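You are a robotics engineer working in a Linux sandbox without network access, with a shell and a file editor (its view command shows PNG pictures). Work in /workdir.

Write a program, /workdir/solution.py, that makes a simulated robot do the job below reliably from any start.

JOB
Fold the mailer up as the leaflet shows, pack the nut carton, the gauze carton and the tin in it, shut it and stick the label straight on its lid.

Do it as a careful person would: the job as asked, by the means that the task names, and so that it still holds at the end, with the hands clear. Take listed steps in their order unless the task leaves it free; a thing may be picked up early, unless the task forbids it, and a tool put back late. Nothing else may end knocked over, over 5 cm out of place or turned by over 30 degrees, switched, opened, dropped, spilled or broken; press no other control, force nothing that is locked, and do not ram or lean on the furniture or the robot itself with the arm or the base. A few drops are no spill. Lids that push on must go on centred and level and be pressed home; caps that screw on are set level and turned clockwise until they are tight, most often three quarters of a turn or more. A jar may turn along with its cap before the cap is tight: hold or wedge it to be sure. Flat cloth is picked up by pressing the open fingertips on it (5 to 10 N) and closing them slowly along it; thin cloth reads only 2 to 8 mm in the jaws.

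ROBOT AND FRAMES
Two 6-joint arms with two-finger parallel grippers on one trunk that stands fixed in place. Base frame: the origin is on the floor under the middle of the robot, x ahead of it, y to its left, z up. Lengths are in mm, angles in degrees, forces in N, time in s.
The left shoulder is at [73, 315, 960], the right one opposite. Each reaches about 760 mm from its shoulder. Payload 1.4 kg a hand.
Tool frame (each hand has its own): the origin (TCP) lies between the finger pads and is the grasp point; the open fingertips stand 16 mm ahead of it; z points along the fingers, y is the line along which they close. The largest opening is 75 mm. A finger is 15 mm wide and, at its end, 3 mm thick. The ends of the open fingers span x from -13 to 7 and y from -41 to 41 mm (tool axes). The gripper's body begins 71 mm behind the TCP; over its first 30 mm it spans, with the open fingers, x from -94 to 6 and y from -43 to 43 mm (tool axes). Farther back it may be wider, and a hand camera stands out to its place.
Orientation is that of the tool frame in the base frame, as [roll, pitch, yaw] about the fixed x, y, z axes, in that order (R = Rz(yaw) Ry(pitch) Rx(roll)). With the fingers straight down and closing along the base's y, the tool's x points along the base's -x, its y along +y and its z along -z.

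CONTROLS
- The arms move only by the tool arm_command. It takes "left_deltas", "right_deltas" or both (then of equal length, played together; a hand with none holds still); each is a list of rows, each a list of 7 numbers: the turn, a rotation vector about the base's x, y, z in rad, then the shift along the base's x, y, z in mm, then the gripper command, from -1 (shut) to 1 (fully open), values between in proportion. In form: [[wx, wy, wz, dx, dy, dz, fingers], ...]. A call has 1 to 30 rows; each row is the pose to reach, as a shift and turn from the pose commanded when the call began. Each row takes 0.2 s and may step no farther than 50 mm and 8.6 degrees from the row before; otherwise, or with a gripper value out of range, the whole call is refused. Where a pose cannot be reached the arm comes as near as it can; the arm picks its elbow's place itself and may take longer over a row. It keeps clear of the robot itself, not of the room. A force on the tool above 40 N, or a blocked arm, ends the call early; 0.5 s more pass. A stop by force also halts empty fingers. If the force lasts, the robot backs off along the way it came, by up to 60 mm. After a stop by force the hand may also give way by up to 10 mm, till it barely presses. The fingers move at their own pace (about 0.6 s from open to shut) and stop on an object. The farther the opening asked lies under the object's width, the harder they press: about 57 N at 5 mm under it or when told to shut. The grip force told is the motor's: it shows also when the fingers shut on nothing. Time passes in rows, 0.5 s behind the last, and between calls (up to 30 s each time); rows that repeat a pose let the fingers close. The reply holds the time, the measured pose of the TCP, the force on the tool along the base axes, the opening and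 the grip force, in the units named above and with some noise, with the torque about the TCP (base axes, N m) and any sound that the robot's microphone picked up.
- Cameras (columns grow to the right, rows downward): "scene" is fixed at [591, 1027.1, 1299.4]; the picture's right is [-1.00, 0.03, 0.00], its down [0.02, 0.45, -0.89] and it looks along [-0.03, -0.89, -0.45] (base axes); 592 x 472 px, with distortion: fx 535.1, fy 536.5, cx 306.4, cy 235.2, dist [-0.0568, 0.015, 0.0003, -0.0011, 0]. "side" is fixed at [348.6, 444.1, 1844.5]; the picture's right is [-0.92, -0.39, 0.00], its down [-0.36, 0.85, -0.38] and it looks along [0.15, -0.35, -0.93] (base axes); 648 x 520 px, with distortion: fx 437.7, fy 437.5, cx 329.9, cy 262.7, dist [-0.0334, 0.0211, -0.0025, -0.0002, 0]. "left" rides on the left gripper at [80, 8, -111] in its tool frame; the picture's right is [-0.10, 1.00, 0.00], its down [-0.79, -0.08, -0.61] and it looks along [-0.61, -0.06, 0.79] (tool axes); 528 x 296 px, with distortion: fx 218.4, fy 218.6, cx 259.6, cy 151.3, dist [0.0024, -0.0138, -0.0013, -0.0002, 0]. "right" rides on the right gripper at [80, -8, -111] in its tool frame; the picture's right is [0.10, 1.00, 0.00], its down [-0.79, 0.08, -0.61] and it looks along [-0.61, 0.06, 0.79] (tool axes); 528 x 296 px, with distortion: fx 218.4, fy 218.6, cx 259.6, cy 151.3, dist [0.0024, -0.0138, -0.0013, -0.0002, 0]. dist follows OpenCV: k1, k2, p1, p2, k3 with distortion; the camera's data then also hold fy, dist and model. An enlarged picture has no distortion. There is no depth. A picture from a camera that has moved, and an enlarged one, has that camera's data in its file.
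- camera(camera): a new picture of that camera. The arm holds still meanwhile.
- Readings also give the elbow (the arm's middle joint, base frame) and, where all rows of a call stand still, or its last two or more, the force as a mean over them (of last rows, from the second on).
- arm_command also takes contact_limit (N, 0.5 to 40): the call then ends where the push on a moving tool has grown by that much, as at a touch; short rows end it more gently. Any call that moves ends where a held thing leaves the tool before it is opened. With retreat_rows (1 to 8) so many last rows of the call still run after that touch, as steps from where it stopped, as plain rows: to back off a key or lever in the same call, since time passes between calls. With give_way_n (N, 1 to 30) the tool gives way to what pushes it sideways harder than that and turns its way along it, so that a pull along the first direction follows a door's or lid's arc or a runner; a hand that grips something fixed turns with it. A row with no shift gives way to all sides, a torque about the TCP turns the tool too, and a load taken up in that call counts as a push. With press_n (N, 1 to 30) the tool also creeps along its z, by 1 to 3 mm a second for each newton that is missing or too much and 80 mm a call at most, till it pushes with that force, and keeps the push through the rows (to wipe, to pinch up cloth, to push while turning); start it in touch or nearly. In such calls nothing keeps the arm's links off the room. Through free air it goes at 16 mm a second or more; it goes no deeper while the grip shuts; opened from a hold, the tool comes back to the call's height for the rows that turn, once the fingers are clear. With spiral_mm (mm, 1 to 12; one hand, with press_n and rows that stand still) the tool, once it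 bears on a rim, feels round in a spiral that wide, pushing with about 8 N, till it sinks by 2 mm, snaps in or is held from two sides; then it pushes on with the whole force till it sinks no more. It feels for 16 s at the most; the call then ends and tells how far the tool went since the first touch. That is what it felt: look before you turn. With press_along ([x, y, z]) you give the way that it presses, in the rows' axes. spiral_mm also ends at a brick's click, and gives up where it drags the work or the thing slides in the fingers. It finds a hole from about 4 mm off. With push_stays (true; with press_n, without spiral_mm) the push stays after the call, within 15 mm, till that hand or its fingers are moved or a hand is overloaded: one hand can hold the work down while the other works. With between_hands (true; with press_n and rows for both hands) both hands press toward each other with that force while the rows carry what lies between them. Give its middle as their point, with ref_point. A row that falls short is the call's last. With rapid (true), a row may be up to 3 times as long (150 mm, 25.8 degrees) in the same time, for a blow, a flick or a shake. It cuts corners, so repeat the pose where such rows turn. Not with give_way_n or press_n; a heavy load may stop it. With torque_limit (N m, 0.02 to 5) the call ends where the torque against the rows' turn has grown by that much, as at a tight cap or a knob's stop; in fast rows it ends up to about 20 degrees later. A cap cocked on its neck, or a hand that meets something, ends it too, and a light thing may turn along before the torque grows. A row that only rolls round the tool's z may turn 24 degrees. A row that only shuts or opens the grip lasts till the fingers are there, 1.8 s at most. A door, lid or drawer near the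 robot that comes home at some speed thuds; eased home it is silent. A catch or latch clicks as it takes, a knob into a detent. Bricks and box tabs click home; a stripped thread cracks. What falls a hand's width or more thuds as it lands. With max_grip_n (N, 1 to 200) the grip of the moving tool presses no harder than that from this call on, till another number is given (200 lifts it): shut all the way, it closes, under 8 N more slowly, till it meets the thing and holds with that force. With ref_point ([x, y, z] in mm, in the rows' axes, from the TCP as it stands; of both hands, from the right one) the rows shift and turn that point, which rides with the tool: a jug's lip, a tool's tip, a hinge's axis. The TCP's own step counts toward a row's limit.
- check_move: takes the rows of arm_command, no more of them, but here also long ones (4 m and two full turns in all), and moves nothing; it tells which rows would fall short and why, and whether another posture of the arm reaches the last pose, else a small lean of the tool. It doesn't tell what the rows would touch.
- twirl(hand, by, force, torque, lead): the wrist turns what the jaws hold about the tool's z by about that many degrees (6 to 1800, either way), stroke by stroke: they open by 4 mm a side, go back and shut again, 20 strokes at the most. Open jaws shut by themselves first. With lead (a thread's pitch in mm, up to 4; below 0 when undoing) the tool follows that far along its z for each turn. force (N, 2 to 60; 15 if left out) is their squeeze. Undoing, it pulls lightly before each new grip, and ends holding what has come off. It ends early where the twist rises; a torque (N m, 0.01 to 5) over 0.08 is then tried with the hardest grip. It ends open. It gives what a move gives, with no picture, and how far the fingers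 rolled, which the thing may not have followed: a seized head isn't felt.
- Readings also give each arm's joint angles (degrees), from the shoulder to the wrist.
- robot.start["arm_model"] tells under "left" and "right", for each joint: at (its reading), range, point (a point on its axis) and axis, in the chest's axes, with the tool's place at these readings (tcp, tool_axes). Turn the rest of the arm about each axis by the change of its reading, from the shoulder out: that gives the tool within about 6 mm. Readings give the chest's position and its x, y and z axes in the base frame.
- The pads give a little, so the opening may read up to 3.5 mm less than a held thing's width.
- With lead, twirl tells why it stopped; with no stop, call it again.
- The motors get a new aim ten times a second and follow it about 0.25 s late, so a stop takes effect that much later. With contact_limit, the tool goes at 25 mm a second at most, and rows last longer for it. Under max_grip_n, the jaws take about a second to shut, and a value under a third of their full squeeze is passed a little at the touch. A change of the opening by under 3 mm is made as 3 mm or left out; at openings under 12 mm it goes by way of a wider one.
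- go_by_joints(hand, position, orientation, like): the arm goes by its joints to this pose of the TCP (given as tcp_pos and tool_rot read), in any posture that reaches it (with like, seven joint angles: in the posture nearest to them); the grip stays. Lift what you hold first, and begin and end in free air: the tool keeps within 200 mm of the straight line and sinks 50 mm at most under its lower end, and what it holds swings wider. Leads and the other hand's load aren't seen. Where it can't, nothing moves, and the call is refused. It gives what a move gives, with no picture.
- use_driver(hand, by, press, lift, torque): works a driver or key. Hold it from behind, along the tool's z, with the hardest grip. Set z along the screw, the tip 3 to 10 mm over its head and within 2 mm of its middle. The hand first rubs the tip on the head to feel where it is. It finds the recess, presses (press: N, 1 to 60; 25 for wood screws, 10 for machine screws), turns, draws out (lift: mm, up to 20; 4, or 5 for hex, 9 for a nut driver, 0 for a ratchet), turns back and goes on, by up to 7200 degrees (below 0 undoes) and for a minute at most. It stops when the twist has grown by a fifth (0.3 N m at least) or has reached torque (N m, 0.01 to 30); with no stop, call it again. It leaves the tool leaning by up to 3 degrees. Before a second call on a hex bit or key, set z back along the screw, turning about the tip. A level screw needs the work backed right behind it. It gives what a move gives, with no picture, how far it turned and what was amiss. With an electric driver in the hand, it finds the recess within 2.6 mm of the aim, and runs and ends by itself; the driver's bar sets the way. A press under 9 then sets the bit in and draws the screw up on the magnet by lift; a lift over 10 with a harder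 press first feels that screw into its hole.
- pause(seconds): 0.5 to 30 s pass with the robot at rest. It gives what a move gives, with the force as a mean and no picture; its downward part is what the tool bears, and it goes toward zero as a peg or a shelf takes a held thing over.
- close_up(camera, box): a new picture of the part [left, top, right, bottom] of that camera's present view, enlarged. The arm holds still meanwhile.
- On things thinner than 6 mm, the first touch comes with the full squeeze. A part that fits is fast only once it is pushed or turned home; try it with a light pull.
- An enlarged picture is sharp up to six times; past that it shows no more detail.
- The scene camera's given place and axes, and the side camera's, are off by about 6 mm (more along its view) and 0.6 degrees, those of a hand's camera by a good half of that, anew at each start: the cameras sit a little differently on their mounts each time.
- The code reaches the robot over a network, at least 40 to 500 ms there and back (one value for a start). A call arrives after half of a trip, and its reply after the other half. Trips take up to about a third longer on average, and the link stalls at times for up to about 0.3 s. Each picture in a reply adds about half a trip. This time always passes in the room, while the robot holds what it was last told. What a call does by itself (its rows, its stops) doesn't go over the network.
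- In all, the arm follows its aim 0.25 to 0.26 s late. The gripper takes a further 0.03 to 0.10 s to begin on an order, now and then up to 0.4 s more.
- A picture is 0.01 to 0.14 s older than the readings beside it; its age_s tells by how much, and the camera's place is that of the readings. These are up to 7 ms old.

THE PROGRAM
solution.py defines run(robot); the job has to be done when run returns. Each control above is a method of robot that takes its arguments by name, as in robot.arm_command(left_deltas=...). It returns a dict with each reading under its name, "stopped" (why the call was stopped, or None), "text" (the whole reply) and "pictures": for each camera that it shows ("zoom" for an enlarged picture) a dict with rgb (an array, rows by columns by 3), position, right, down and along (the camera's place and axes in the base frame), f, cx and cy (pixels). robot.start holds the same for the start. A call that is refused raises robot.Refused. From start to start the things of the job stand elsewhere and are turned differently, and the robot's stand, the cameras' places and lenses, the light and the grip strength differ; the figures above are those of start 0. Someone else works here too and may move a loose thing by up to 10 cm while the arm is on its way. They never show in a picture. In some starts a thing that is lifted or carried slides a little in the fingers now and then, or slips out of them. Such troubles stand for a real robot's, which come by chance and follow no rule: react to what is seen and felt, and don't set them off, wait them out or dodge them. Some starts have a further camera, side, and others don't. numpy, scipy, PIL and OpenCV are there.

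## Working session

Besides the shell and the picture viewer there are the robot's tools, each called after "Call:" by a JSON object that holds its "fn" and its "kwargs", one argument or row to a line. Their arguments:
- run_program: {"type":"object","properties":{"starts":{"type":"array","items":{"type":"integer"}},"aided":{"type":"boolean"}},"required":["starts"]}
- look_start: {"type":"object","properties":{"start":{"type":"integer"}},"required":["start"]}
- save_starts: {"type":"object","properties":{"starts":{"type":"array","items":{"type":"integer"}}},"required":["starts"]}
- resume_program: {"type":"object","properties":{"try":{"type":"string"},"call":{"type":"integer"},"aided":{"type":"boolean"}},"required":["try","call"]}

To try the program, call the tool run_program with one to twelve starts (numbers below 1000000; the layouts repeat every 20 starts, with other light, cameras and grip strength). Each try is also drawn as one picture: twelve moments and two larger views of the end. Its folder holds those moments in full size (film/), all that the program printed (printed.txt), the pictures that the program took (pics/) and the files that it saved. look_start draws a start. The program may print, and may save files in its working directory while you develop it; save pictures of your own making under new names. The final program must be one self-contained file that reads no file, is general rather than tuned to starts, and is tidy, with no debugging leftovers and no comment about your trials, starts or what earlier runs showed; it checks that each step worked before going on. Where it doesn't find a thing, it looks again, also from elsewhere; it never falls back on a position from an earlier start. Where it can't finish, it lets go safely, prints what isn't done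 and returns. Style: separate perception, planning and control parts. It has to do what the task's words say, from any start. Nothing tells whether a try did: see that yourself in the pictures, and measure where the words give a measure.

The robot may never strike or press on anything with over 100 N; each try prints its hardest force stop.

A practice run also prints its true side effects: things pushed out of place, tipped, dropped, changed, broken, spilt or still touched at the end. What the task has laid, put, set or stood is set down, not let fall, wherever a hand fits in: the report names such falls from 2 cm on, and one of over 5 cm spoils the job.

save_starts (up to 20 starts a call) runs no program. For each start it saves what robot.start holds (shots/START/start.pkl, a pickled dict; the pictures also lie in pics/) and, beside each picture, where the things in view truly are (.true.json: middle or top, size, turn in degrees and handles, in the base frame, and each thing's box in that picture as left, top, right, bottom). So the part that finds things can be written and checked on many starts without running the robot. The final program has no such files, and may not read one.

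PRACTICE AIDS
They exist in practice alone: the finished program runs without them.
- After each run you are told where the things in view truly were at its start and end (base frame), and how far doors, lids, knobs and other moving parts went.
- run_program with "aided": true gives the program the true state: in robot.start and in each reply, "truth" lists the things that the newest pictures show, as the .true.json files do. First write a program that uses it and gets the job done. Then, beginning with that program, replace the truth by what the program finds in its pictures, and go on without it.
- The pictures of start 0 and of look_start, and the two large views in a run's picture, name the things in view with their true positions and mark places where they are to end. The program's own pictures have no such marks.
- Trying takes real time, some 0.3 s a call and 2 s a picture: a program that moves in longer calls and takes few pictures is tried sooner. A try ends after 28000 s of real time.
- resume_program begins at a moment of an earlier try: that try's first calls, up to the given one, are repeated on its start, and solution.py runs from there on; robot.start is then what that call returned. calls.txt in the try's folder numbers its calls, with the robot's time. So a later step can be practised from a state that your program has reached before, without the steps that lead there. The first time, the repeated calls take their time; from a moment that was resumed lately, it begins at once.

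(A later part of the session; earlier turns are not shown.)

```bash
cd /workdir && cat src/world.py && cat src/dev.py
```

```text
HANDS = ('left', 'right')
TIP = vec(1.5, 0, 16)
TIP_CORNER = vec(6.0, 0, 15.7)
LINK_MASSES = ((1, 1.47, (0, 0, 130)), (2, 0.98, (120, 0, 54)), (3, 0.47, (60, 0, 55)), (4, 0.4, (0, 0, 0)),
               (5, 0.7, (70, 0, 0)))
MID_JOINTS = vec(35, 40, 85, 35, 90, 0)
STIFFNESS = vec(80, 80, 80, 10, 10, 10)


def small_move(p):
    """Pose from a rotation vector in degrees and a shift."""
    return frame(rot_of(np.radians(p[:3])), p[3:6])


def joint_axes(hand, frames):
    k = SIDE[hand]
    return np.array([-k * frames[0][:3, 2], frames[1][:3, 1], frames[2][:3, 1], frames[3][:3, 1],
                     k * frames[4][:3, 2], -k * frames[5][:3, 0]])


def joint_levers(hand, frames, point):
    """How a point that rides on the tool moves with each joint (mm per radian)."""
    return np.cross(joint_axes(hand, frames), point - np.array([F[:3, 3] for F in frames[:6]]))


def strain(hand, q, push):
    """How far (degrees) the soft joints' aims have to lie beyond them for the fingertips to push with this force."""
    frames = link_frames(hand, q)
    return np.degrees(joint_levers(hand, frames, apply(frames[6], TIP)) @ push / 1000 / STIFFNESS)


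def weight_torques(hand, q):
    frames, torque = link_frames(hand, q), np.zeros(6)
    for link, mass, centre in LINK_MASSES:
        torque[:link + 1] -= 9.81e-3 * mass * joint_levers(hand, frames, apply(frames[link], centre))[:link + 1, 2]
    return torque


class Posture:
    """What one arm reads: joint angles, the way each joint last moved, and the opening."""

    def __init__(self, hand, q, heading, gap):
        self.hand, self.q, self.heading, self.gap = hand, np.array(q, float), np.array(heading, float), gap
        self.weight = weight_torques(hand, self.q)

    def true_frames(self, p):
        """Link frames under the arm errors p: zero, gain, sag and play of the joints, the foot's seat, the wrist."""
        q = self.q + p[0:6] + p[6:12] * (self.q - MID_JOINTS) / 100 + p[12:18] * self.weight - p[18:24] * self.heading
        foot = frame(p=BASE[self.hand])
        seat = foot @ small_move(p[24:30]) @ inverse(foot)
        frames = [seat @ F for F in link_frames(self.hand, q)]
        stretch = p[36] * frames[1][:3, 2] + p[37] * frames[2][:3, 0] + p[38] * frames[3][:3, 0] + \
            p[39] * frames[2][:3, 1] + frames[6][:3, :3] @ p[40:43]
        frames[6][:3, 3] += stretch
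        return frames


ARM_MEAN = np.r_[np.zeros(12), 0, .03, .2, .3, .2, 0, .18, .08, .05, .03, .12, .05, np.zeros(19)]
ARM_SPREAD = np.r_[1, 1, 1, 1.8, 1.8, 2.5, [1.0] * 6, 0, .08, .15, .4, .6, 0, [.06] * 6, .3, .3, .1, 1.5, 1.5, 1.5,
                   .4, .4, .4, 2.5, 2.5, 3.5, [.7] * 4, .3, .3, .5] + 1e-4


def _neighbour(name, spot):
    """The panel that is creased to this one at a spot of its outline."""
    kin = [other for other in PANELS if PANELS[other][0] == name or PANELS[name][0] == other]
    return max(kin, key=lambda other: cv2.pointPolygonTest(np.float32(PANELS[other][3]), tuple(spot), True))


def _edge_samples():
    """Points along the panels' outlines: panel index, its neighbour's (its own at a cut edge), place in the flat
    blank, outward normal."""
    rows = []
    for index, (name, (_, _, _, outline, creased)) in enumerate(PANELS.items()):
        o = np.array(outline, float)
        turn = np.sign(cv2.contourArea(o.astype(np.float32), True))
        for i, (a, b) in enumerate(zip(o, np.roll(o, -1, 0))):
            length = np.linalg.norm(b - a)
            if length < 5 or (name.startswith('inner') and i in (3, 7)):
                continue
            mate = list(PANELS).index(_neighbour(name, (a + b) / 2)) if i in creased else index
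            n, t = int(length / (5 if mate == index else 8)) + 1, (b - a) / length
            rows += [(index, mate, *(a + (b - a) * (j + .5) / n), turn * t[1], -turn * t[0]) for j in range(n)]
    rows += [(0, 0, k * x, j * y, k * n, 0) for k in (-1, 1) for j in (-1, 1) for y in (21, 26, 31, 36)
             for x, n in ((78.7, 1), (83.4, -1))]
    rows = np.array(rows)
    return rows[:, 0].astype(int), rows[:, 1].astype(int), rows[:, 2:4], rows[:, 4:6]


EDGE_PANEL, EDGE_MATE, EDGE_POINT, EDGE_NORMAL = _edge_samples()
MAP_ORIGIN = vec(-340, -230)


def _outline_maps():
    """For each panel, the distance (mm, below zero within it) from its outline, on a millimetre grid."""
    maps = {}
    for name, panel in PANELS.items():
        mask = np.zeros((630, 680), np.uint8)
        cv2.fillPoly(mask, [np.round((np.array(panel[3]) - MAP_ORIGIN) * 16).astype(np.int32)], 1, shift=4)
        maps[name] = cv2.distanceTransform(1 - mask, cv2.DIST_L2, 5) - cv2.distanceTransform(mask, cv2.DIST_L2, 5)
    return maps


OUTLINE_MAPS = _outline_maps()


def off_outline(name, flat):
    cells = np.clip(np.round(flat[..., :2] - MAP_ORIGIN), 0, (679, 629)).astype(int)
    return OUTLINE_MAPS[name][cells[..., 1], cells[..., 0]]


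def carried_by(crease):
    """The panels that turn with a crease."""
    out = [crease]
    for name in CREASES:
        if PANELS[name][0] in out:
            out.append(name)
    return out


CARRIES = np.array([[name in carried_by(crease) for name in PANELS] for crease in CREASES])
ANGLES = {'tilt': 3, **{name: 6 + i for i, name in enumerate(CREASES)}}


class World:
    """Running estimate (a Kalman filter) of the mailer's place and folds and of the errors of arms and cameras."""

    def __init__(self):
        parts = [('place', np.zeros(6), [30, 30, .05, .02, .02, 10]), ('folds', np.zeros(16), np.full(16, .05))]
        parts += [(hand, ARM_MEAN, ARM_SPREAD) for hand in HANDS]
        parts += [(camera, np.zeros(6), [.6, .6, .6, 6, 6, 10]) for camera in ('scene', 'side')]
        self.at, self.palettes, self.locked, n = {}, {}, {}, 0
        for name, mean, _ in parts:
            self.at[name] = np.arange(n, n + len(mean))
            n += len(mean)
        self.x = np.concatenate([p[1] for p in parts])
        self.cov = np.diag(np.concatenate([p[2] for p in parts]) ** 2.0)

    @property
    def base(self):
        x, y, z, _, roll, yaw = self.x[:6]
        return flat_frame(x, y, yaw, TABLE + z) @ small_move([0, roll, 0, 0, 0, 0])

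    @property
    def place(self):
        """The mailer's x, y and yaw."""
        return self.x[[0, 1, 5]]

    @property
    def ground(self):
        """The mailer's frame, laid flat on the table."""
        return flat_frame(*self.place)

    @property
    def folds(self):
        return {name: self.x[index] for name, index in ANGLES.items()}

    def panels(self, **folds):
        return panel_frames(self.base, {**self.folds, **folds})

    def tool(self, posture):
        return posture.true_frames(self.x[self.at[posture.hand]])[-1]

    def _forget(self, index, value, spread):
        self.cov[index, :] = self.cov[:, index] = 0
        self.cov[index, index] = spread ** 2
        if value is not None:
            self.x[index] = value

    def expect(self, crease, angle=None, spread=10.0):
        self._forget(ANGLES[crease], angle, spread)

    def lock(self, crease, angle, spread):
        """From now on a crease cannot leave this angle."""
        self.locked[crease] = angle, spread
        self.expect(crease, angle, spread)

    def doubt(self, crease):
        i = ANGLES[crease]
        return np.sqrt(self.cov[i, i])

    def may_have_slid(self, mm, degrees, to=None):
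        if to is not None:
            self.x[[0, 1, 5]] = to[0, 3], to[1, 3], yaw_of(to)
        self.cov[[0, 1, 5], [0, 1, 5]] += vec(mm, mm, degrees) ** 2

    def camera_pose(self, view, p=None):
        p = self.x[self.at[view.camera]] if p is None else p
        if view.camera in HANDS:
            return view.postures[view.camera].true_frames(p)[-1] @ view.mount @ small_move(p[30:36])
        return view.given @ small_move(p)

    def adopt(self, view):
        """Give a view its camera's true pose and colours, as far as they are known."""
        view.pose = self.camera_pose(view)
        view.mask = self.robot_mask(view)
        if view.camera in self.palettes:
            view.develop(*self.palettes[view.camera])
        return view

    def _camera_slopes(self, view):
        """How the camera moves in its own axes with each of its error terms."""
        p = self.x[self.at[view.camera]]
        back = inverse(self.camera_pose(view, p))
        steps = [back @ self.camera_pose(view, p + 1e-3 * e) for e in np.eye(len(p))]
        return np.array([np.r_[np.degrees([D[2, 1], D[0, 2], D[1, 0]]), D[:3, 3]] for D in steps]).T / 1e-3

    def robot_mask(self, view):
        """The pixels in which the robot's arms may stand."""
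        mask = np.zeros(view.rgb.shape[:2], np.uint8)
        back = inverse(view.pose)
        for hand, posture in view.postures.items():
            frames = posture.true_frames(self.x[self.at[hand]])
            solids = [apply(frames[6], s) for s in hand_solids(hand, posture.gap)]
            if hand == view.camera:
                solids, slack = solids[:-2], 1.5
            else:
                solids += [apply(frames[link], s) for link, s in ARM_SOLIDS] + [BASE[hand] + s for s in FOOT_SOLIDS]
                slack = 4.0
            for solid in solids:
                depth = apply(back, solid)[:, 2]
                if depth.max() > 20:
                    hull = cv2.convexHull(np.round(view.project(solid)).astype(np.int32))
                    cv2.fillConvexPoly(mask, hull, 1)
                    cv2.polylines(mask, [hull], True, 1, 1 + int(2 * slack * view.f[0] / max(depth.mean(), 60)))
        return mask

    def edges_in(self, view, frames, which=slice(None)):
        """The edge samples on the faces turned to the camera: points, pixels, normals in the picture,
        width of the dark cut face in pixels, and whether nothing hides them."""
        eye = view.pose[:3, 3]
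        panel = EDGE_PANEL[which]
        F, mate = np.array([frames[name] for name in PANELS])[[panel, EDGE_MATE[which]]]
        creased = panel != EDGE_MATE[which]
        sharp = ~creased | ((F[:, :3, 2] * mate[:, :3, 2]).sum(1) < 0.75)
        points = np.einsum('nij,nj->ni', F[:, :3, :2], EDGE_POINT[which]) + F[:, :3, 3]
        out = np.einsum('nij,nj->ni', F[:, :3, :2], EDGE_NORMAL[which])
        face = F[:, :3, 2]
        height = ((eye - points) * face).sum(1) - CARD / 2
        points = points + face * CARD * (height > 0)[:, None] + out * (creased * np.where(height > 0, -1.7, 1))[:, None]
        face = face * np.sign(height)[:, None]
        pixels, ahead, beyond, under = view.project(np.array([points, points + np.cross(face, out), points + out,
                                                              points - CARD * face]))
        along = ahead - pixels
        normals = np.column_stack([along[:, 1], -along[:, 0]]) / (np.linalg.norm(along, axis=1)[:, None] + 1e-9)
        normals *= np.sign(((beyond - pixels) * normals).sum(1))[:, None]
        distance = np.linalg.norm(eye - points, axis=1)
        seen = view.inside(pixels, 4) & ((points - eye) @ view.pose[:3, 2] > 25) & (np.abs(height) > 0.08 * distance)
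        buried = np.array([name in self.locked and ('ear' in name or 'inner' in name) for name in PANELS])
        seen &= sharp & ~buried[panel] & (sample(view.mask, pixels) == 0)
        for index, name in enumerate(PANELS):
            back = inverse(frames[name])
            p, e = apply(back, points), apply(back, eye)
            for level in (0.3, CARD - 0.3):
                t = (level - p[:, 2]) / (e[2] - p[:, 2] + 1e-9)
                hit = off_outline(name, p + t[:, None] * (e - p)) < 1.0
                seen &= ~(hit & (t * distance > 1.5) & (t < 1) & (panel != index))
        return points, pixels, normals, ((under - pixels) * normals).sum(1) * ~creased, seen

    def _slopes(self, view, frames, points, normals, panel):
        """How far each edge sample moves along its normal with the mailer's terms, and with the camera's pose."""
        here = view.project(points)
        pull = np.column_stack([((view.project(points + .01 * e) - here) * normals).sum(1) / .01 for e in np.eye(3)])
        degree = np.pi / 180
        turn = np.cross(points - self.base[:3, 3], pull) * degree
        pivot, axis = crease_line(frames, 'back')
        columns = [pull, -np.cross(points - pivot, pull) @ axis[:, None] * degree, turn @ self.ground[:3, 1:3]]
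        for crease, carried in zip(CREASES, CARRIES):
            pivot, axis = crease_line(frames, crease)
            columns.append((np.cross(points - pivot, pull) @ axis * degree * carried[panel])[:, None])
        R = view.pose[:3, :3]
        return np.hstack(columns), -np.hstack([np.cross(points - view.pose[:3, 3], pull) @ R * degree, pull @ R])

    def observe(self, views, rounds=7, afresh=False):
        """Fit the model's edges to the pictures; afresh, these take the place of all earlier ones. Returns, for each
        panel, how many samples were found of how many should have been seen."""
        n = len(self.x)
        wobble = np.concatenate([[.08] * 3 + [.35] * 3 if v.camera in HANDS else [.004] * 3 + [.05] * 3 for v in views])
        prior = np.zeros((n + len(wobble),) * 2)
        prior[:n, :n], prior[n:, n:] = self.cov, np.diag(wobble ** 2)
        start = np.r_[self.x, np.zeros(len(wobble))]
        state, cov, firm = start.copy(), prior, np.linalg.inv(prior)
        if afresh:
            blank = World()
            start[22:n], firm[:n, :n] = blank.x[22:], np.linalg.inv(blank.cov)
        slopes = [self._camera_slopes(v) for v in views]
        for step in range(rounds):
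            frames, batches = self.panels(), []
            counts = np.zeros((len(PANELS), 2), int)
            for k, view in enumerate(views):
                own = np.arange(n + 6 * k, n + 6 * k + 6)
                view.pose = self.camera_pose(view) @ small_move(state[own])
                if step % 3 == 0:
                    view.mask = self.robot_mask(view)
                points, pixels, normals, cut, seen = self.edges_in(view, frames)
                if not seen.any():
                    continue
                J = np.zeros((seen.sum(), len(state)))
                J[:, :22], J[:, own] = self._slopes(view, frames, points[seen], normals[seen], EDGE_PANEL[seen])
                J[:, self.at[view.camera]] = J[:, own] @ slopes[k]
                scale = view.f[0] / np.linalg.norm(points[seen] - view.pose[:3, 3], axis=1)
                noise = np.hypot(0.45, 0.4 * scale)
                unsure = np.sqrt(((J @ (prior * 0.2 ** step + (cov if step else 0))) * J).sum(1))
                window = np.hypot(unsure, noise)
                offset, found = find_edges(view, pixels[seen], normals[seen], cut[seen], window)
                np.add.at(counts, EDGE_PANEL[seen], np.column_stack([found & (np.abs(offset) < 2 * noise), found | True]))
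                batches.append((J[found], offset[found], noise[found], window[found]))
            if not batches:
                break
            J, offset, noise, window = (np.concatenate(b) for b in zip(*batches))
< truncated lines 312-345 >
...nd = 0
        for corner in corners:
            def pixel(p, point=corner):
                return view.project(point, view.mount @ small_move(p))
            here = pixel(self.x[terms])
            seen = find_fingertip(view, here, unit(here - pixel(self.x[terms], corner - (0, 0, 5))))
            if seen is None:
                continue
            H = np.zeros((2, len(self.x)))
            H[:, terms] = np.array([(pixel(self.x[terms] + .01 * e) - here) / .01 for e in np.eye(6)]).T
            found += self._update(H, seen - here, view.f[0] / 800)
        return found


def find_fingertip(view, guess, ahead):
    """The end of the dark finger that points along `ahead` near the pixel `guess`, against a light ground."""
    step = view.f[0] / 146 / 5
    across = vec(ahead[1], -ahead[0])
    a, b = np.mgrid[-60:61, -60:61] * step
    patch = sample(view.rgb, guess + a[..., None] * ahead + b[..., None] * across).astype(np.float32).mean(2)
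    patch = cv2.GaussianBlur(patch, (0, 0), 0.8)
    dark, light = np.percentile(patch, 3), np.percentile(patch, 60)
    count, labels = cv2.connectedComponents((patch < (dark + light) / 2).astype(np.uint8))
    roots = labels[0][labels[0] > 0]
    if light - dark < 30 or not len(roots):
        return None
    rows, columns = np.nonzero(labels == np.bincount(roots).argmax())
    end = rows > rows.max() - 8
    if rows.max() > 115 or np.ptp(columns[end]) > 35:
        return None
    return guess + ((rows.max() - 60) * ahead + (columns[end].mean() - 60) * across) * step


def edge_strength(view, pixels, normals, cut, offsets):
    """How much the picture looks like a card edge at these offsets along each sample's normal."""
    at = pixels[:, None] + normals[:, None] * offsets[..., None]
    along = np.column_stack([normals[:, 1], -normals[:, 0]])[:, None] * 1.5
    slope = sum(sample(view.slope_x, at + k * along) * normals[:, None, :1] +
                sample(view.slope_y, at + k * along) * normals[:, None, 1:] for k in (-1, 0, 1)) / 3
    darker, greyer = -slope[..., 0], np.maximum(-slope[..., 1], 0)
    lit = sample(view.colour, at - 2 * normals[:, None])[..., 0] > 0.8
    strength = np.where((cut > 0.8)[:, None] & lit, np.maximum(darker, 0), np.maximum(darker, -0.6 * darker) + greyer)
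    return strength * (view.inside(at) & (sample(view.mask, at) == 0))


def find_edges(view, pixels, normals, cut, window):
    """For each sample, the offset of the likeliest edge within about three windows, and whether there is one."""
    reach = np.clip(3 * window, 2.5, 45)
    half = int(np.clip(reach.max(), 10, 45))
    offsets = reach[:, None] * np.linspace(-1, 1, 2 * half + 1)
    strength = edge_strength(view, pixels, normals, cut, offsets)
    card = sample(view.card, pixels[:, None] + normals[:, None] * (offsets - 2.5)[..., None])
    peak = (strength[:, 1:-1] >= strength[:, :-2]) & (strength[:, 1:-1] > strength[:, 2:])
    peak &= (strength[:, :-2] > 0) & (strength[:, 2:] > 0) & (strength[:, 1:-1] > 0.018)
    merit = (np.tanh(strength / 0.08) * (0.15 + card) * np.exp(-1.5 * (offsets / reach[:, None]) ** 2))[:, 1:-1] * peak
    rows, best = np.arange(len(pixels)), merit.argmax(1) + 1
    a, b, c = strength[rows, best - 1], strength[rows, best], strength[rows, best + 1]
    shift = 0.5 * (a - c) / np.minimum(a - 2 * b + c, -1e-9)
    return offsets[rows, best] + np.clip(shift, -1, 1) * reach / half, merit.max(1) > 0


# ---- development helpers (not in the final program)
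import pickle, base64, zlib, time
np.set_printoptions(suppress=True, precision=1, linewidth=200)
SHORT={'front wall':'front','back wall':'back','lid':'lid','tuck flap':'tuck'}
for _s,_t in (('left','L'),('right','R')):
    for _a,_b in (('front ear','front_ear'),('back ear','back_ear'),('outer wall','outer'),('wall top','top'),('inner wall','inner'),('lid wing','wing')): SHORT[_s+' '+_a]=_b+_t
def abbr(n): return n.replace('front_ear','fe').replace('back_ear','be').replace('outer','o').replace('inner','i').replace('wing','w').replace('top','t').replace('front','F').replace('back','B')
class DevRig(Rig):
    told={};known={};shots=[];truth={};fresh={};log=[];ncall=0
    def after_call(s):
        Rig.after_call(s)
        for l in s.reply['text'].split('\n'):
            if l and not l.startswith(('left_','right_','time','chest')) and 'allow a turn' not in l and 'so far' not in l: print('   !',l.replace('approached as far as the arm can','').replace('; the commanded pose is now the measured one','')[:130]);DevRig.ncall+=1;assert s.ncall<16,'too many warnings'
        s.note(s.reply)
        if 0: pickle.dump({h:(s.joints(h),joints_for(h,s.aimed[h]),s.heading[h],s.force(h),s.reply[h+'_torque'],s.push[h]) for h in HANDS if h not in s.adrift},f)
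    def picture(s,camera,around=None):
        R=s.robot
        class Spy:
            def __getattr__(_,n):
                def f(**k): o=getattr(R,n)(**k);s.note(o,True);return o
                return f
        s.robot=Spy()
        try: return Rig.picture(s,camera,around)
        finally: s.robot=R
    def note(s,r,more=False):
        if not more: DevRig.fresh={};DevRig.named=set()
        for t in r.get('truth',[]):
            o=s.truth.get(t['name']);s.named.add(t['name'])
            if o and not t['name'].startswith('mailer ') and o['centre'][2]==t['centre'][2] and np.linalg.norm(np.subtract(o['centre'],t['centre']))>(25 if t['name']=='mailer' else 4): print('   moved',t['name'],o['centre'],t['centre'],o['yaw'],t['yaw'])
            s.truth[t['name']]=t
            if 'now' in t: DevRig.fresh[SHORT[t['name'][7:]]]=DevRig.known[SHORT[t['name'][7:]]]=t['now']
    def say(s,tag,hands=HANDS):
        Mi=inverse(s.world.ground);t=f"{tag:8s}"
        for h in hands:
            part=foremost(s.goal[h][:3,:3],-UP,s.gap[h]);p=apply(Mi@s.tool(h),part);c=apply(Mi@s.goal[h],part)
            t+=f" {h[0]}{p} e{c-p} F{(Mi[:3,:3]@s.force(h)).round()}"
        m=s.truth.get('mailer')
        if m: t+=f" M{apply(Mi,m['centre']).round()} {wrap(m['yaw']-s.world.x[5]):.0f} {m['tilt']} "+' '.join(f'{abbr(n)}={a:.0f}' for n,a in s.fresh.items() if abs(a-s.told.get(n,0))>1.5);s.told.update({n:a for n,a in s.fresh.items() if abs(a-s.told.get(n,0))>1.5})
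        print(' '.join(t.split()).replace('[ ','['))
    def keep(s,v,overlay=False,tag=''):
        im=v.rgb.copy()
        if overlay:
            _,px,_,_,seen=s.world.edges_in(v,s.world.panels())
            for p in px[seen]: cv2.circle(im,(int(round(p[0])),int(round(p[1]))),1,(255,0,0),-1)
        k=min(400/im.shape[1],300/im.shape[0]);im=cv2.resize(im,None,fx=k,fy=k,interpolation=cv2.INTER_AREA)
        o=np.zeros((300,400,3),np.uint8);o[:im.shape[0],:im.shape[1]]=im[:300,:400];cv2.putText(o,f'{len(s.shots)} {tag}',(3,14),0,.5,(255,255,0));s.shots.append(o)
        ims=s.shots[(len(s.shots)-1)//16*16:];ims=ims+[o*0]*(-len(ims)%4)
        cv2.imwrite(f'mont{(len(s.shots)-1)//16}.jpg',np.vstack([np.hstack(ims[i:i+4]) for i in range(0,len(ims),4)])[...,::-1])
    def snap(s,cam='scene',at=(0,0,60),w=200,tag=''):
        if cam in HANDS: v=s.picture(cam)
        else:
            c=apply(s.world.ground,at);R=s.cameras[cam].pose[:3,:3]
            v=s.picture(cam,[c+w*(R[:,0]+.75*R[:,1])*k for k in (-1,1)])
        s.keep(v,tag=tag);s.record([v],tag);return v
    def record(s,views,tag,**k):
        d=dict(k,tag=tag,pal=s.world.palettes,truth=dict(s.truth),x=s.world.x.copy(),cov=s.world.cov.astype(float),fresh=dict(s.fresh),mailer=s.truth.get('mailer'),mounts=MOUNTS,
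          views=[dict(camera=v.camera,post={h:(p.q,p.heading,p.gap) for h,p in v.postures.items()},pic=dict(rgb=cv2.imencode('.png',v.rgb)[1],right=v.given[:3,0],down=v.given[:3,1],along=v.given[:3,2],position=v.given[:3,3],f=v.f[0],fy=v.f[1],cx=v.centre[0],cy=v.centre[1],dist=v.dist)) for v in views])
        with open('views.pkl','ab') as f: pickle.dump(d,f)
    def checkpoint(s,name,extra=None):
        s.reply=s.robot.pause(seconds=0.5);s.note(s.reply)
        d={k:getattr(s,k) for k in [*s.__dict__,'truth','told'] if k not in ('robot','world','reply','cameras','wait')}
        cams={n:dict(rgb=v.rgb.shape,right=v.given[:3,0],down=v.given[:3,1],along=v.given[:3,2],position=v.given[:3,3],f=v.f[0],fy=v.f[1],cx=v.centre[0],cy=v.centre[1],dist=v.dist) for n,v in s.cameras.items()}
        pickle.dump(dict(rig=d,world=s.world.__dict__,cams=cams,mounts=MOUNTS,extra=extra),open(f'ck_{name}_{s.reply["time_s"]}.pkl','wb'))
def restore(robot,blob):
    d=pickle.loads(zlib.decompress(base64.b64decode(blob)))
    w=World();w.__dict__.update(d['world']);MOUNTS.update(d['mounts'])
    r=DevRig.__new__(DevRig);r.__dict__.update(d['rig']);r.robot=robot;r.world=w;r.reply=robot.start if 'left_tcp_pos' in robot.start else robot.pause(seconds=0.5);r.note(r.reply)
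    r.cameras={n:View(dict(c,rgb=np.zeros(c['rgb'],np.uint8)),n,r.postures()) for n,c in d['cams'].items()}
    r.extra=d['extra'];r.__dict__.setdefault('laden',set())
    return w,r
def at(w,p,R,tip=TIP): return w.ground@frame(R,np.asarray(p,float)-R@tip)
class DevJob(Job):
    off=vec(0,0);dyaw=0;aided=True;nlook=0;merit=0;last=''
    def trace(s,tag,hand):
        if tag.split()[0] in('near','seen','shows','label','FAILED'): print('  ',tag,*[s.merit]*(tag[0] in 'sl'))
        else: s.rig.say(tag,[hand])
    def survey(s):
        views,tips=Job.survey(s);s.rig.record(views+tips,'survey');w=s.world;m=s.rig.truth.get('mailer')
        if m: s.off=w.x[:2]-m['centre'][:2];s.dyaw=wrap(w.x[5]-m['yaw'])
        print('off',s.off,round(s.dyaw,1),'sd',np.sqrt(np.diag(w.cov))[[0,1,5]],'edge',s.table_edge,'leaflet',s.planner.solids.get('leaflet',np.zeros((1,1)))[:,0].min().round())
    def true_pose(s,n):
        t=s.rig.truth[n];return flat_frame(*(t['centre'][:2]+s.off),t['yaw']+90*(n=='nut carton'),LABEL_LEVEL if n=='label' else TABLE+BOARD)
    def see(s,views):
        r,w=s.rig,s.world;m=r.truth.get('mailer');s.nlook+=1;t=time.process_time();e=w.folds
        r.record(views,f'look{s.nlook}',former=s.former);fit=Job.see(s,views);f=w.folds
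        print(f'look{s.nlook} fit {fit:.2f} {time.process_time()-t:.0f}s',w.x[[0,1,5]].round(),*[f'{abbr(k)}={a:.0f}' for k,a in f.items() if abs(a-s.former[k])>3 or abs(a-e[k])>8],'|',
          *([np.round(apply(w.panels()['base'],(0,0,1.5))[:2]-s.off-m['centre'][:2]),round(wrap(w.x[5]-m['yaw']-s.dyaw))] if 'mailer' in r.named else []),*[f'ERR {abbr(k)}={f[k]:.0f}/{a:.0f}' for k,a in r.fresh.items() if abs(f[k]-a)>4])
        r.keep(views[0],True,str(s.nlook));return fit
    def peer(s,*a):
        v=Job.peer(s,*a);s.rig.record([v],'peer');s.rig.keep(v,False,'peer');return v
    def locate(s,h,n):
        P=Job.locate(s,h,n)
        if n in s.rig.truth: D=inverse(s.true_pose(n))@P;print('   located',n,D[:3,3],round(wrap(yaw_of(D),180)))
        return P
    def items(s):
        if 'tin' not in s.rig.truth: return
        w,r=s.world,s.rig
        print('   things',[(n[:3],apply(inverse(w.ground),r.truth[n]['centre']+vec(*s.off,0)).round().tolist(),round(wrap(r.truth[n]['yaw']-w.x[5],180))) for n in (*ITEMS,'label') if n in r.truth])
    def go(s,first='survey',last=None):
        names=[f.__name__ for f in Job.STEPS]
        for n in names[names.index(first):]:
            if n!=first: s.ck(n)
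            print('==',n,f'{time.time()-T0:.0f}s cpu {time.process_time():.0f}s');getattr(s,n)()
            if n in('pack_items','stick_label'): s.items()
            if n==last: break
    def ck(s,n): s.rig.checkpoint(n,dict(job={k:v for k,v in s.__dict__.items() if k not in('rig','world','planner')},solids=s.planner.solids,laden=s.planner.laden))
def resumed(robot):
    if 'CKS' in globals():
        t=robot.start.get('time_s') or robot.pause(seconds=0.5)['time_s'];globals()['CK']=CKS[min(CKS,key=lambda k:abs(k-t))]
    w,r=restore(robot,CK);j=DevJob(r);j.__dict__.update(r.extra['job']);0
    if type(j.holding)==set: j.holding=dict.fromkeys(j.holding,'back')
    for n,v in r.extra['solids'].items(): j.planner.avoid(n,v)
    return j
def fresh(robot):
    r=DevRig(robot,World());r.note(robot.start);return DevJob(r)
T0=time.time();_print=print;TAIL=[]
def print(*a,**k):
    with open('log.txt','a') as f: _print(*a,**k,file=f)
    if LOUD: _print(*a,**k)
LOUD=__name__=='lib'
_choose=Planner.choose
def _why(s,hand,options,path,arms=np.zeros((0,3)),**k):
    try: return _choose(s,hand,options,path,arms,**k)
    except Failed as e:
        if isinstance(path,list):
            print('  ',e,len(path));k=int(str(e).split()[-4])
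            for st in path[max(0,k-1):k+1]:
                A=inverse(s.world.ground)@_why(s,hand,options,st,arms)[1][0].pose;print('   alone z',A[:3,2],'x',A[:3,0],apply(A,TIP))
            raise
        rows=[];E=np.zeros((0,3));rooms={}
        for o in [options[i] for i in s.random.permutation(len(options))[:400]]:
            row=[]
            for g in path(*o[1:]):
                q=joints_for(hand,g.pose);key=str((g.folds,g.touch))
                if key not in rooms: rooms[key]=s.room(g.folds,g.touch)
                row.append([-99,0,0,0] if q is None else [s.joint_room(hand,q,g.push),s.clearance(hand,q,g.gap,E,E),s.clearance(hand,q,g.gap,rooms[key],E),s.clearance(hand,q,g.gap,E,arms)])
            if not row: continue
            row=np.array(row);rows.append((np.minimum(row.min(0),0)[[0,2,3]].sum(),row,path(*o[1:])))
        for sc,row,gs in sorted(rows,key=lambda r:-r[0])[:2]:
            g=gs[row[:,0].argmin()];A=inverse(s.world.ground)@g.pose
            print('  why',hand,'z',A[:3,2],'x',A[:3,0],'[joint,self,room,arms]',row.min(0).round(),'at',row.argmin(0),'of',len(row),'q',joints_for(hand,g.pose))
            g=gs[row[:,2].argmin()];d={n:hand_shape(hand,round(g.gap)).distances(g.pose,s.mailer_cloud(g.folds,[n]))-HAND_MARGINS for n in PANELS if n not in g.touch}
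            print('     gap',round(g.gap),{n:(int(v.argmin()),round(v.min())) for n,v in d.items() if v.min()<2})
        raise
Planner.choose=_why

_match=match_thing
def match_thing(*a):
    o=_match(*a);DevJob.merit=round(float(o[0]),2);return o
def guarded(f):
    def g(robot):
        import traceback
        try: f(robot)
        except Exception as e:
            for p in {print,_print}: p('EXC',repr(e),*[f'{t.name}:{t.lineno}' for t in traceback.extract_tb(e.__traceback__)][3:])
    return g
def load(f):
    o=[];f=open(f,'rb')
    while 1:
        try:o.append(pickle.load(f))
        except EOFError: return o
def reload(d):
    MOUNTS.update(d['mounts']);w=World();w.x,w.cov=d['x'].copy(),d['cov'].copy()
    vs=[View(dict(v['pic'],rgb=cv2.imdecode(v['pic']['rgb'],1)),v['camera'],{h:Posture(h,*p) for h,p in v['post'].items()}) for v in d['views']]
    w.palettes=dict(d.get('pal',{}))
    for v in vs: w.adopt(v)
    return w,vs
def sheet(ims,name='/tmp/m.jpg',cols=3,size=(528,296)):
    ims=[cv2.resize(i,size,interpolation=cv2.INTER_AREA) for i in ims];ims+=[ims[0]*0]*(-len(ims)%cols)
    cv2.imwrite(name,np.vstack([np.hstack(ims[i:i+cols]) for i in range(0,len(ims),cols)])[...,::-1])
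```

```bash
cd /workdir && sed -n 290,478p src/job.py
```

```text
            rig.grip(hand, 15)
            rig.grip(hand, gap)
            rig.wait(1.5)
            self.trace(f'pinch {rig.opening(hand)} {rig.squeeze(hand)}', hand)
            if rig.squeeze(hand) < 20:
                return

    def roll(self, hand, tag):
        """Roll a side wall, pinch it while rising, so that its tabs glide over the base, and press them home."""
        rig, world, work = self.rig, self.world, self.plan(hand, rolling(self.world, tag))
        deep, seated = work[-3].pose, work[-2].pose
        self.travel(hand, work[0])
        rig.sounds.clear()
        rig.move({hand: work[1:-2]}, speed=5)
        self.trace('roll', hand)
        rig.move({hand: [Goal(deep, 28), Goal(frame(p=6 * UP) @ deep, 15, 3 * UP)]}, speed=1.3, dwell=2, max_grip_n=200)
        self.pinch(hand)
        for force in 8, 16, 22, 27, 31, 35, 39:
            rig.move({hand: [Goal(frame(p=-force / 2 * UP) @ seated, None, -force / 2 * UP)]}, speed=3, dwell=force // 2)
            self.trace(f'palm {len(rig.sounds)} {rig.opening(hand)} {rig.squeeze(hand)}', hand)
            if rig.sounds.count('click') > 1 or np.linalg.norm(rig.force(hand)) > 33:
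                break
        for name, angle in SIDE_WALL.items():
            if rig.sounds.count('click') > 1:
                world.lock(name + tag, angle, 0.5)
            else:
                world.expect(name + tag, angle, 8)
        rig.move({hand: [seated]})
        self.release(hand, 100)

    def press(self, hand, spot, gap, force):
        work = self.plan(hand, pressing(self.world, hand, *spot, gap, force, 0))
        self.hold(hand, work)
        self.trace('pressing', hand)
        self.let_go(hand, work)

    def pack(self, hand, name, pose):
        """Carry an item from this pose into the mailer; if that fails, back again."""
        rig, width = self.rig, ITEMS[name][0]
        work = self.plan(hand, packing(self.world, name, pose))
        check = partial(self.check_grip, hand, name, width, work[3].gap)
        self.travel(hand, work[0])
        aside = frame(p=(0, self.confirm_thing(hand, name, pose), 0))
        for goal in work[1:4]:
            goal.pose = goal.pose @ aside
        self.descend(hand, work[1:3])
        self.set_down.discard(name)
        rig.grip(hand, 0, ITEM_GRIP)
        rig.laden.add(hand)
        try:
            check()
            rig.move({hand: [work[3].pose]}, speed=12)
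            self.approach(hand, Goal(work[4].pose, 0))
            check()
            self.descend(hand, work[5:7])
            rig.move({hand: [goal.pose for goal in work[7:]]}, speed=4)
            check()
        except Failed:
            with suppress(Failed):
                if rig.grip(hand, 0, ITEM_GRIP) > width - 5 and apart(rig.goal[hand], work[2].pose)[0] > 5:
                    self.travel(hand, Goal(work[3].pose, 0))
                    self.descend(hand, work[1:3])
            rig.grip(hand, work[2].gap)
            raise
        finally:
            rig.laden.remove(hand)
            self.found[name] = flat_frame(*rig.tip(hand)[:2], 0)
        rig.grip(hand, work[-1].gap)
        self.set_down.add(name)
        rig.move({hand: [frame(p=24 * UP) @ work[-1].pose, work[4].pose]}, speed=8)

    def descend(self, hand, goals):
        rig = self.rig
        rig.move({hand: [goals[0].pose]}, speed=10)
        rig.settle(hand)
        rig.move({hand: [goals[1].pose]}, speed=4)
        if rig.tip(hand)[2] > apply(goals[1].pose, TIP)[2] + 8:
            raise Failed('something is in the way')

    def crease_flap(self, hand):
        """Fold the tuck flap in the grip while the lid stands, and start the lid's crease with it."""
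        rig = self.rig
        work = self.plan(hand, grasping(self.world, hand, 'tuck', [dict(lid=a, tuck=t) for a, t in FLAP_STATES]))
        self.approach(hand, work[0])
        rig.move({hand: work[1:2]}, speed=8)
        rig.settle(hand)
        rig.grip(hand, 0, 40)
        self.check_grip(hand, 'tuck flap')
        rig.move({hand: work[2:8]}, speed=5, turn=4)
        rig.wait(10)
        rig.move({hand: work[8:]}, speed=5, turn=4)
        self.release(hand)
        self.world.expect('tuck', 51, 6)
        self.world.expect('lid', 13, 6)

    def bend_lid(self, hand):
        now = self.world.folds['lid']
        angles = [now, *(a for a in (28, 40, 55, 70) if a > now + 5), 80, 64, 50]
        self.crease(hand, self.plan(hand, closing(self.world, hand, (15, 216), angles, 1.5)), 'lid')

    def tuck_in(self, hand):
        """One hand leads the tuck flap behind the front wall, and draws out as the other hand presses the lid down."""
        rig, world, other = self.rig, self.world, OTHER[hand]
        work = self.plan(hand, tucking(world, hand))
        self.approach(hand, work[0])
        rig.move({hand: work[1:]}, speed=5)
        rig.wait(10)
        self.trace('dipped', hand)
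        world.expect('lid', 44)
        world.expect('tuck', 120)
        self.holding = {hand: 'flap'}
        rig.move({other: [rig.tool(other), frame(p=(0, 15 * SIDE[other], 25)) @ rig.tool(other)]}, speed=8)
        press = self.plan(other, closing(world, other, (55 * SIDE[hand], 190), list(DRAWN_OUT), 2.5))
        self.travel(other, press[0])
        out = [Goal(work[-1].pose @ frame(p=-back * UP), 0, work[-1].push * max(0, 1 - back / 20)) for back in DRAWN_OUT.values()]
        for goals in zip(out[:1] + out, press[1:]):
            rig.move({hand: goals[:1], other: goals[1:]}, speed=3)
            self.trace('down', other)
        rig.move({hand: [out[-1].pose @ frame(p=-20 * UP)], other: press[-2:]}, speed=8)
        self.holding.clear()
        world.expect('lid', 84)
        world.expect('tuck', 94)

    def press_lid(self, hand, force):
        work = self.plan(hand, closing(self.world, hand, (0, 212), (min(self.world.folds['lid'], 82), 86, 90), force))
        self.approach(hand, work[0])
        self.rig.move({hand: work[1:-2]}, speed=4)
        self.rig.wait(10)
        self.rig.move({hand: work[-2:]}, speed=6)
        self.world.expect('lid', 90)
        self.world.expect('tuck', 89)

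    def peel(self, hand, label):
        rig, work = self.rig, self.plan(hand, peeling(self.world, label))
        self.travel(hand, work[0])
        self.confirm_thing(hand, 'label', label)
        rig.settle(hand)
        rig.move({hand: work[1:2]}, speed=4)
        rig.settle(hand)
        rig.grip(hand, 0, 40)
        self.rig.laden.add(hand)
        self.label_grip = flush_grip(label, work[1].pose)
        rig.move({hand: work[2:3]}, speed=4)

    def check_label(self, hand):
        """See with the other hand's camera whether the label has slid in the fingers."""
        expected = self.rig.tool(hand) @ inverse(self.label_grip) @ about(vec(0, -LABEL_HOLD, 0), (-1, 0, 0), LABEL_DROOP)
        self.holding[hand] = 'label'
        for dip in 82, 65:
            seen = find_thing([self.peer(OTHER[hand], expected[:3, 3], dip, 260, 80)], 'peeled label', expected, 30)
            if seen is not None:
                slide = inverse(expected) @ seen
                self.trace(f'label {slide[:2, 3]} {yaw_of(slide):.1f}', hand)
                if any(np.greater(apart(seen, expected), (10, 3))):
                    self.label_grip = inverse(slide) @ self.label_grip
                return

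    def lay(self, hand):
        """Lay the label on the lid; the other hand holds it down while the fingers draw out."""
        rig, other = self.rig, OTHER[hand]
        self.approach(hand, self.plan(hand, laying(self.world, self.label_grip))[0])
        self.check_label(hand)
        rig.move({hand: self.plan(hand, laying(self.world, self.label_grip))}, speed=4)
        self.rig.laden.remove(hand)
        try:
            hold = self.plan(other, pressing(self.world, other, *(LABEL_SPOT + (0, 13, -1)), 0, 6, 25))
            self.hold(other, hold)
        finally:
            rig.grip(hand, 8)
        rig.move({hand: [rig.goal[hand] @ frame(p=-45 * UP)]}, speed=2)
        del self.holding[hand]
        self.let_go(other, hold)


class Job(Hands):
    """The steps of the job, each checked and, if need be, repeated."""

    def __init__(self, rig):
        super().__init__(rig)
        self.table_edge, self.board, self.home = None, None, None

    def until(self, done, what, *attempts, ready=None):
        """Make attempts, with a look after each, until the step is done. One that is called off because the mailer
        has been moved is made anew."""
        todo, moves, reason = list(attempts), 0, ''
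        while not done():
            if not todo:
                raise Failed(what + reason)
            attempt = todo.pop(0)
```

```bash
cd /workdir && sed -n 308,350p src/world.py; head -20 src/geo.py; cat src/ctl.py
```

```text
                batches.append((J[found], offset[found], noise[found], window[found]))
            if not batches:
                break
            J, offset, noise, window = (np.concatenate(b) for b in zip(*batches))
            change = np.zeros(len(state))
            for narrow in (2.0, 1.2, 0.8, 0.6):
                width = np.maximum(narrow * window, 1.5 * noise)
                weight = 1 / (1 + ((offset - J @ change) / width) ** 2) ** 2 / (noise ** 2 + (0.5 * window) ** 2)
                cov = np.linalg.inv(firm + J.T @ (J * weight[:, None]))
                change = cov @ (J.T @ (weight * offset) - firm @ (state - start))
            state += change
            self.x = state[:n].copy()
        self.cov = (cov[:n, :n] + cov[:n, :n].T) / 2
        return dict(zip(PANELS, counts))

    def _update(self, H, surprise, noise):
        """Take in a measurement, unless it is too unlikely. Returns whether it was taken."""
        S = H @ self.cov @ H.T + np.eye(len(H)) * noise ** 2
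        if surprise @ np.linalg.solve(S, surprise) > 10 * len(H):
            return False
        gain = self.cov @ H.T @ np.linalg.inv(S)
        self.x, self.cov = self.x + gain @ surprise, self.cov - gain @ S @ gain.T
        return True

    def observe_spots(self, view, spots, pixels, noise):
        """Take in that these spots of the flat blank show at these pixels."""
        view.pose, frames, points = self.camera_pose(view), self.panels(), np.repeat(apply(self.base, spots), 2, 0)
        H, normals = np.zeros((len(points), len(self.x))), np.tile(np.eye(2), (len(spots), 1))
        H[:, :22], by_pose = self._slopes(view, frames, points, normals, np.zeros(len(points), int))
        H[:, self.at[view.camera]] = by_pose @ self._camera_slopes(view)
        self._update(H, (pixels - view.project(points[::2])).ravel(), noise)

    def observe_fingertips(self, view):
        """Find the hand camera's seat from where its picture shows the fingertips. Returns how many it found."""
        hand = view.camera
        gap, terms = view.postures[hand].gap, self.at[hand][30:36]
        corners = [TIP_CORNER + (0, y, 0) for y in ([0] if gap < 2 else [-gap / 2 - 1, gap / 2 + 1])]
        found = 0
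        for corner in corners:
            def pixel(p, point=corner):
                return view.project(point, view.mount @ small_move(p))
            here = pixel(self.x[terms])
            seen = find_fingertip(view, here, unit(here - pixel(self.x[terms], corner - (0, 0, 5))))
import re
from contextlib import suppress
from functools import lru_cache, partial
from heapq import heappop, heappush
from itertools import count, product

import cv2
import numpy as np
from scipy.ndimage import maximum_filter
from scipy.optimize import least_squares, nnls
from scipy.spatial import ConvexHull
from scipy.spatial.transform import Rotation

TABLE = 740.0
UP = np.array([0.0, 0.0, 1.0])


def vec(*v):
    return np.array(v, float)



DEAD_UP, DEAD_DOWN = vec(.33, 1.28, .72, .75, .72, .55), vec(.33, 1.4, 1.1, .75, .72, .55)


def read_pose(reply, hand):
    return frame(Rotation.from_euler('xyz', reply[hand + '_tool_rot'], degrees=True).as_matrix(), reply[hand + '_tcp_pos'])


def row_between(start, end, gap):
    return np.r_[rotvec_of(end[:3, :3] @ start[:3, :3].T), end[:3, 3] - start[:3, 3], np.clip(gap / 37.5 - 1, -1, 1)].tolist()


def lead(heading):
    """How far a joint's aim has to run ahead of it to overcome its friction."""
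    return heading * np.where(heading > 0, DEAD_UP, DEAD_DOWN)


class Rig:
    """Drives the soft arms to true poses, and takes pictures."""

    def __init__(self, robot, world):
        self.robot, self.world, self.reply = robot, world, robot.start
        self.aimed = {h: read_pose(self.reply, h) for h in HANDS}
        self.heading = {h: np.zeros(6) for h in HANDS}
        self.gap = {h: min(75.0, self.reply[h + '_finger_gap']) for h in HANDS}
        self.push = {h: np.zeros(3) for h in HANDS}
        self.sounds, self.adrift, self.laden = [], set(), set()
        for hand in HANDS:
            MOUNTS[hand] = inverse(self.aimed[hand]) @ View(robot.start['pictures'][hand]).given
        self.cameras = {name: View(p, name, self.postures()) for name, p in robot.start['pictures'].items()}
        self.goal = {h: self.tool(h) for h in HANDS}

    def joints(self, hand):
        q = joints_for(hand, read_pose(self.reply, hand))
        coarse = np.delete(np.array(self.reply[hand + '_joint angles'], float), 2)
        return coarse if q is None or np.abs(q - coarse).max() > 0.5 else (q + coarse) / 2

    def posture(self, hand):
        return Posture(hand, self.joints(hand), self.heading[hand], max(0.0, self.reply[hand + '_finger_gap']))

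    def postures(self):
        return {h: self.posture(h) for h in HANDS}

    def tool(self, hand):
        return self.world.tool(self.posture(hand))

    def tip(self, hand):
        return apply(self.tool(hand), TIP)

    def force(self, hand):
        return np.array(self.reply.get(hand + '_mean force', self.reply[hand + '_ft_force']), float)

    def met_nothing(self, hand):
        """Whether the pushing fingertips have run ahead of their goal as they do in free air."""
        push = self.push[hand]
        return (self.tip(hand) - apply(self.goal[hand], TIP)) @ push > 2.2 * push @ push

    def opening(self, hand):
        return self.reply[hand + '_finger_gap']

    def squeeze(self, hand):
        return self.reply[hand + '_finger_force']

    def _joints_to_read(self, hand, pose, heading, error):
        """The joint readings at which the tool truly has this pose; error is the last known read-to-true step."""
        for _ in range(2):
            read = pose @ inverse(error)
            q = joints_for(hand, read)
            if q is None:
                raise Failed(f'the {hand} arm cannot reach {np.round(pose[:3, 3])}')
            error = inverse(read) @ self.world.tool(Posture(hand, q, heading, 0))
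        exact = joints_for(hand, pose @ inverse(error))
        return q if exact is None else exact, error

    def _aims(self, hand, goals):
        """Poses to command for these goals, ahead of them by the joints' friction and the push; with the headings."""
        last, heading, out = self.joints(hand), self.heading[hand].copy(), []
        error = inverse(link_frames(hand, last)[-1]) @ self.tool(hand)
        play = self.world.x[self.world.at[hand]][18:24]
        for goal in goals:
            q, error = self._joints_to_read(hand, goal.pose, heading, error)
            turned = np.where(np.abs(q - last) > 0.12, np.sign(q - last), heading)
            q += (turned - heading) * play
            last = np.where((q - last) * turned > 0, q, last)
            heading = turned
            aim = np.clip(q + lead(heading) + strain(hand, q, goal.push), LIMITS[:, 0] + .7, LIMITS[:, 1] - .7)
            out.append((link_frames(hand, aim)[-1], goal.gap, heading))
        return out

    def _resample(self, paths, speed, turn):
        """Cut the hands' paths, which have equally many goals, into rows of at most this length and turn."""
        rows = {h: [] for h in paths}
        last = {h: Goal(self.goal[h], self.gap[h], self.push[h]) for h in paths}
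        for i in range(max(map(len, paths.values()))):
            ends = {h: p[min(i, len(p) - 1)] for h, p in paths.items()}
            ends = {h: g if isinstance(g, Goal) else Goal(g) for h, g in ends.items()}
            parts = 1 + int(max(max(*np.divide(apart(last[h].pose, ends[h].pose), (speed, turn)),
                                    np.linalg.norm(ends[h].push - last[h].push) / 2) for h in paths))
            for h, b in ends.items():
                a = last[h]
                gap = a.gap if b.gap is None else b.gap
                rows[h] += [Goal(blend(a.pose, b.pose, s), a.gap + s * (gap - a.gap), a.push + s * (b.push - a.push))
                            for s in np.arange(1, parts + 1) / parts]
                last[h] = rows[h][-1]
        return rows

    def _send(self, aims, **options):
        """Play rows of (pose, opening, heading). A call also ends where card gives in the fingers or a single row is
        out of reach; the rows then go on."""
        mishaps = 0
        while any(aims.values()):
            steps = {h: [] for h in aims}
            for row in zip(*aims.values()):
                before = [steps[h][-1][0] if steps[h] else self.aimed[h] for h in aims]
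                parts = 1 + int(max(max(np.divide(apart(A, end[0]), (48, 8.3))) for A, end in zip(before, row)))
                for h, A, (B, *rest) in zip(aims, before, row):
                    steps[h] += [(blend(A, B, (k + 1) / parts), *rest) for k in range(parts)]
            rows = {h + '_deltas': [row_between(self.aimed[h], P, gap) for P, gap, _ in steps[h][:30]] for h in aims}
            self.reply = self.robot.arm_command(**rows, **options)
            self.after_call()
            text, stopped = self.reply['text'], self.reply['stopped']
            short = {h for h in steps if h + ' hand out of reach' in text}
            ended = re.search(r'row (\d+)', text) if stopped or short else None
            done = int(ended[1]) if ended else 30
            aims = {h: todo[done:] or todo[-1:] * bool(stopped) for h, todo in steps.items()}
            for h, todo in steps.items():
                self.aimed[h], self.gap[h], self.heading[h] = todo[:max(1, done - (h in short))][-1]
            self.adrift |= short
            if stopped:
                for h in HANDS:
                    aims.setdefault(h, [(self.aimed[h], self.gap[h], self.heading[h])] * max(map(len, aims.values())))
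                    self.aimed[h] = read_pose(self.reply, h)
            mishaps += 1 if 'left the tool' in text and not self.laden else 9 * bool(stopped) + 2 * len(short)
            if mishaps > 8:
                for h in HANDS if stopped else short:
                    self.goal[h], self.push[h] = self.tool(h), np.zeros(3)
                    self.adrift.add(h)
                raise Failed(stopped or 'a pose is out of reach')

    def after_call(self):
        for line in self.reply['text'].splitlines():
            if line.startswith('heard:'):
                self.sounds += [sound.strip() for sound in line[6:].split(',')]

    def move(self, paths, speed=25.0, turn=6.0, dwell=1, **options):
        """Lead one hand or both through goals (or bare poses). Speed and turn are per row."""
        rows = self._resample(paths, speed, turn)
        aims = {h: self._aims(h, r) for h, r in rows.items()}
        for h, r in rows.items():
            self.goal[h], self.push[h] = r[-1].pose, r[-1].push
        self._send({h: a + a[-1:] * dwell for h, a in aims.items()}, **options)

    def grip(self, hand, gap, force=200):
        """Move only the fingers. Returns the opening at which they end."""
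        self._send({hand: [(self.aimed[hand], gap, self.heading[hand])] * (8 if gap == 0 else 3)}, max_grip_n=force)
        return self.opening(hand)

    def regain(self, hand):
        """After a call that ended early the commanded pose is unsure: in free air, command it anew. Returns whether
        that was needed."""
        aim = joints_for(hand, self.aimed[hand])
        if hand not in self.adrift and aim is not None and np.abs(aim - self.joints(hand)).max() < 2.5:
            return False
        pose = read_pose(self.reply, hand)
        try:
            self.reply = self.robot.go_by_joints(
                hand=hand, position=pose[:3, 3].tolist(),
                orientation=Rotation.from_matrix(pose[:3, :3]).as_euler('xyz', degrees=True).tolist())
        except self.robot.Refused:
            return False
        self.aimed[hand], self.goal[hand] = pose, self.tool(hand)
        self.adrift.discard(hand)
        return True

    def wait(self, seconds):
        self.reply = self.robot.pause(seconds=seconds)
        self.after_call()

    def settle(self, hand, within=1.0, tries=4):
        """In free air, nudge the joints until the fingertip is this near its goal. Returns how near it is."""
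        for attempt in range(tries + 1):
            miss = np.linalg.norm(self.tip(hand) - apply(self.goal[hand], TIP))
            if miss <= within or attempt == tries:
                return miss
            now, heading = self.joints(hand), self.heading[hand]
            frames = link_frames(hand, now)
            q, _ = self._joints_to_read(hand, self.goal[hand], heading, inverse(frames[6]) @ self.tool(hand))
            levers = np.radians(joint_levers(hand, frames, apply(frames[6], TIP))).T
            wanted, best = apply(self.goal[hand], TIP) - self.tip(hand), None
            for flips in np.ndindex(2, 1, 2, 2, 2, 1):
                way = np.where(flips, -1, 1) * np.where(heading == 0, 1, heading)
                A = np.vstack([levers, np.eye(6) * 0.6]) * way
                size, cost = nnls(A, np.r_[wanted, 0.6 * (q - now)])
                cost += 0.35 * sum(flips)
                if best is None or cost < best[0]:
                    best = cost, way, size * way
            _, way, change = best
            play = self.world.x[self.world.at[hand]][18:24]
            aim = np.where(way == heading, joints_for(hand, self.aimed[hand]), now + lead(way) + 2 * play * way) + change
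            aim = np.clip(aim, LIMITS[:, 0] + .7, LIMITS[:, 1] - .7)
            self._send({hand: [(link_frames(hand, aim)[-1], self.gap[hand], way)] * 2})

    def picture(self, camera, around=None):
        """A new view; with points to keep in it, an enlarged one."""
        if around is None:
            picture = self.robot.camera(camera=camera)['pictures'][camera]
        else:
            whole = self.cameras[camera]
            whole.postures = self.postures()
            pixels = whole.project(around, self.world.camera_pose(whole))
            low = np.clip(pixels.min(0) - 4, 0, whole.size - 40)
            high = np.clip(pixels.max(0) + 4, low + 40, whole.size)
            picture = self.robot.close_up(camera=camera, box=[int(v) for v in (*low, *high)])['pictures']['zoom']
        return self.world.adopt(View(picture, camera, self.postures()))
```

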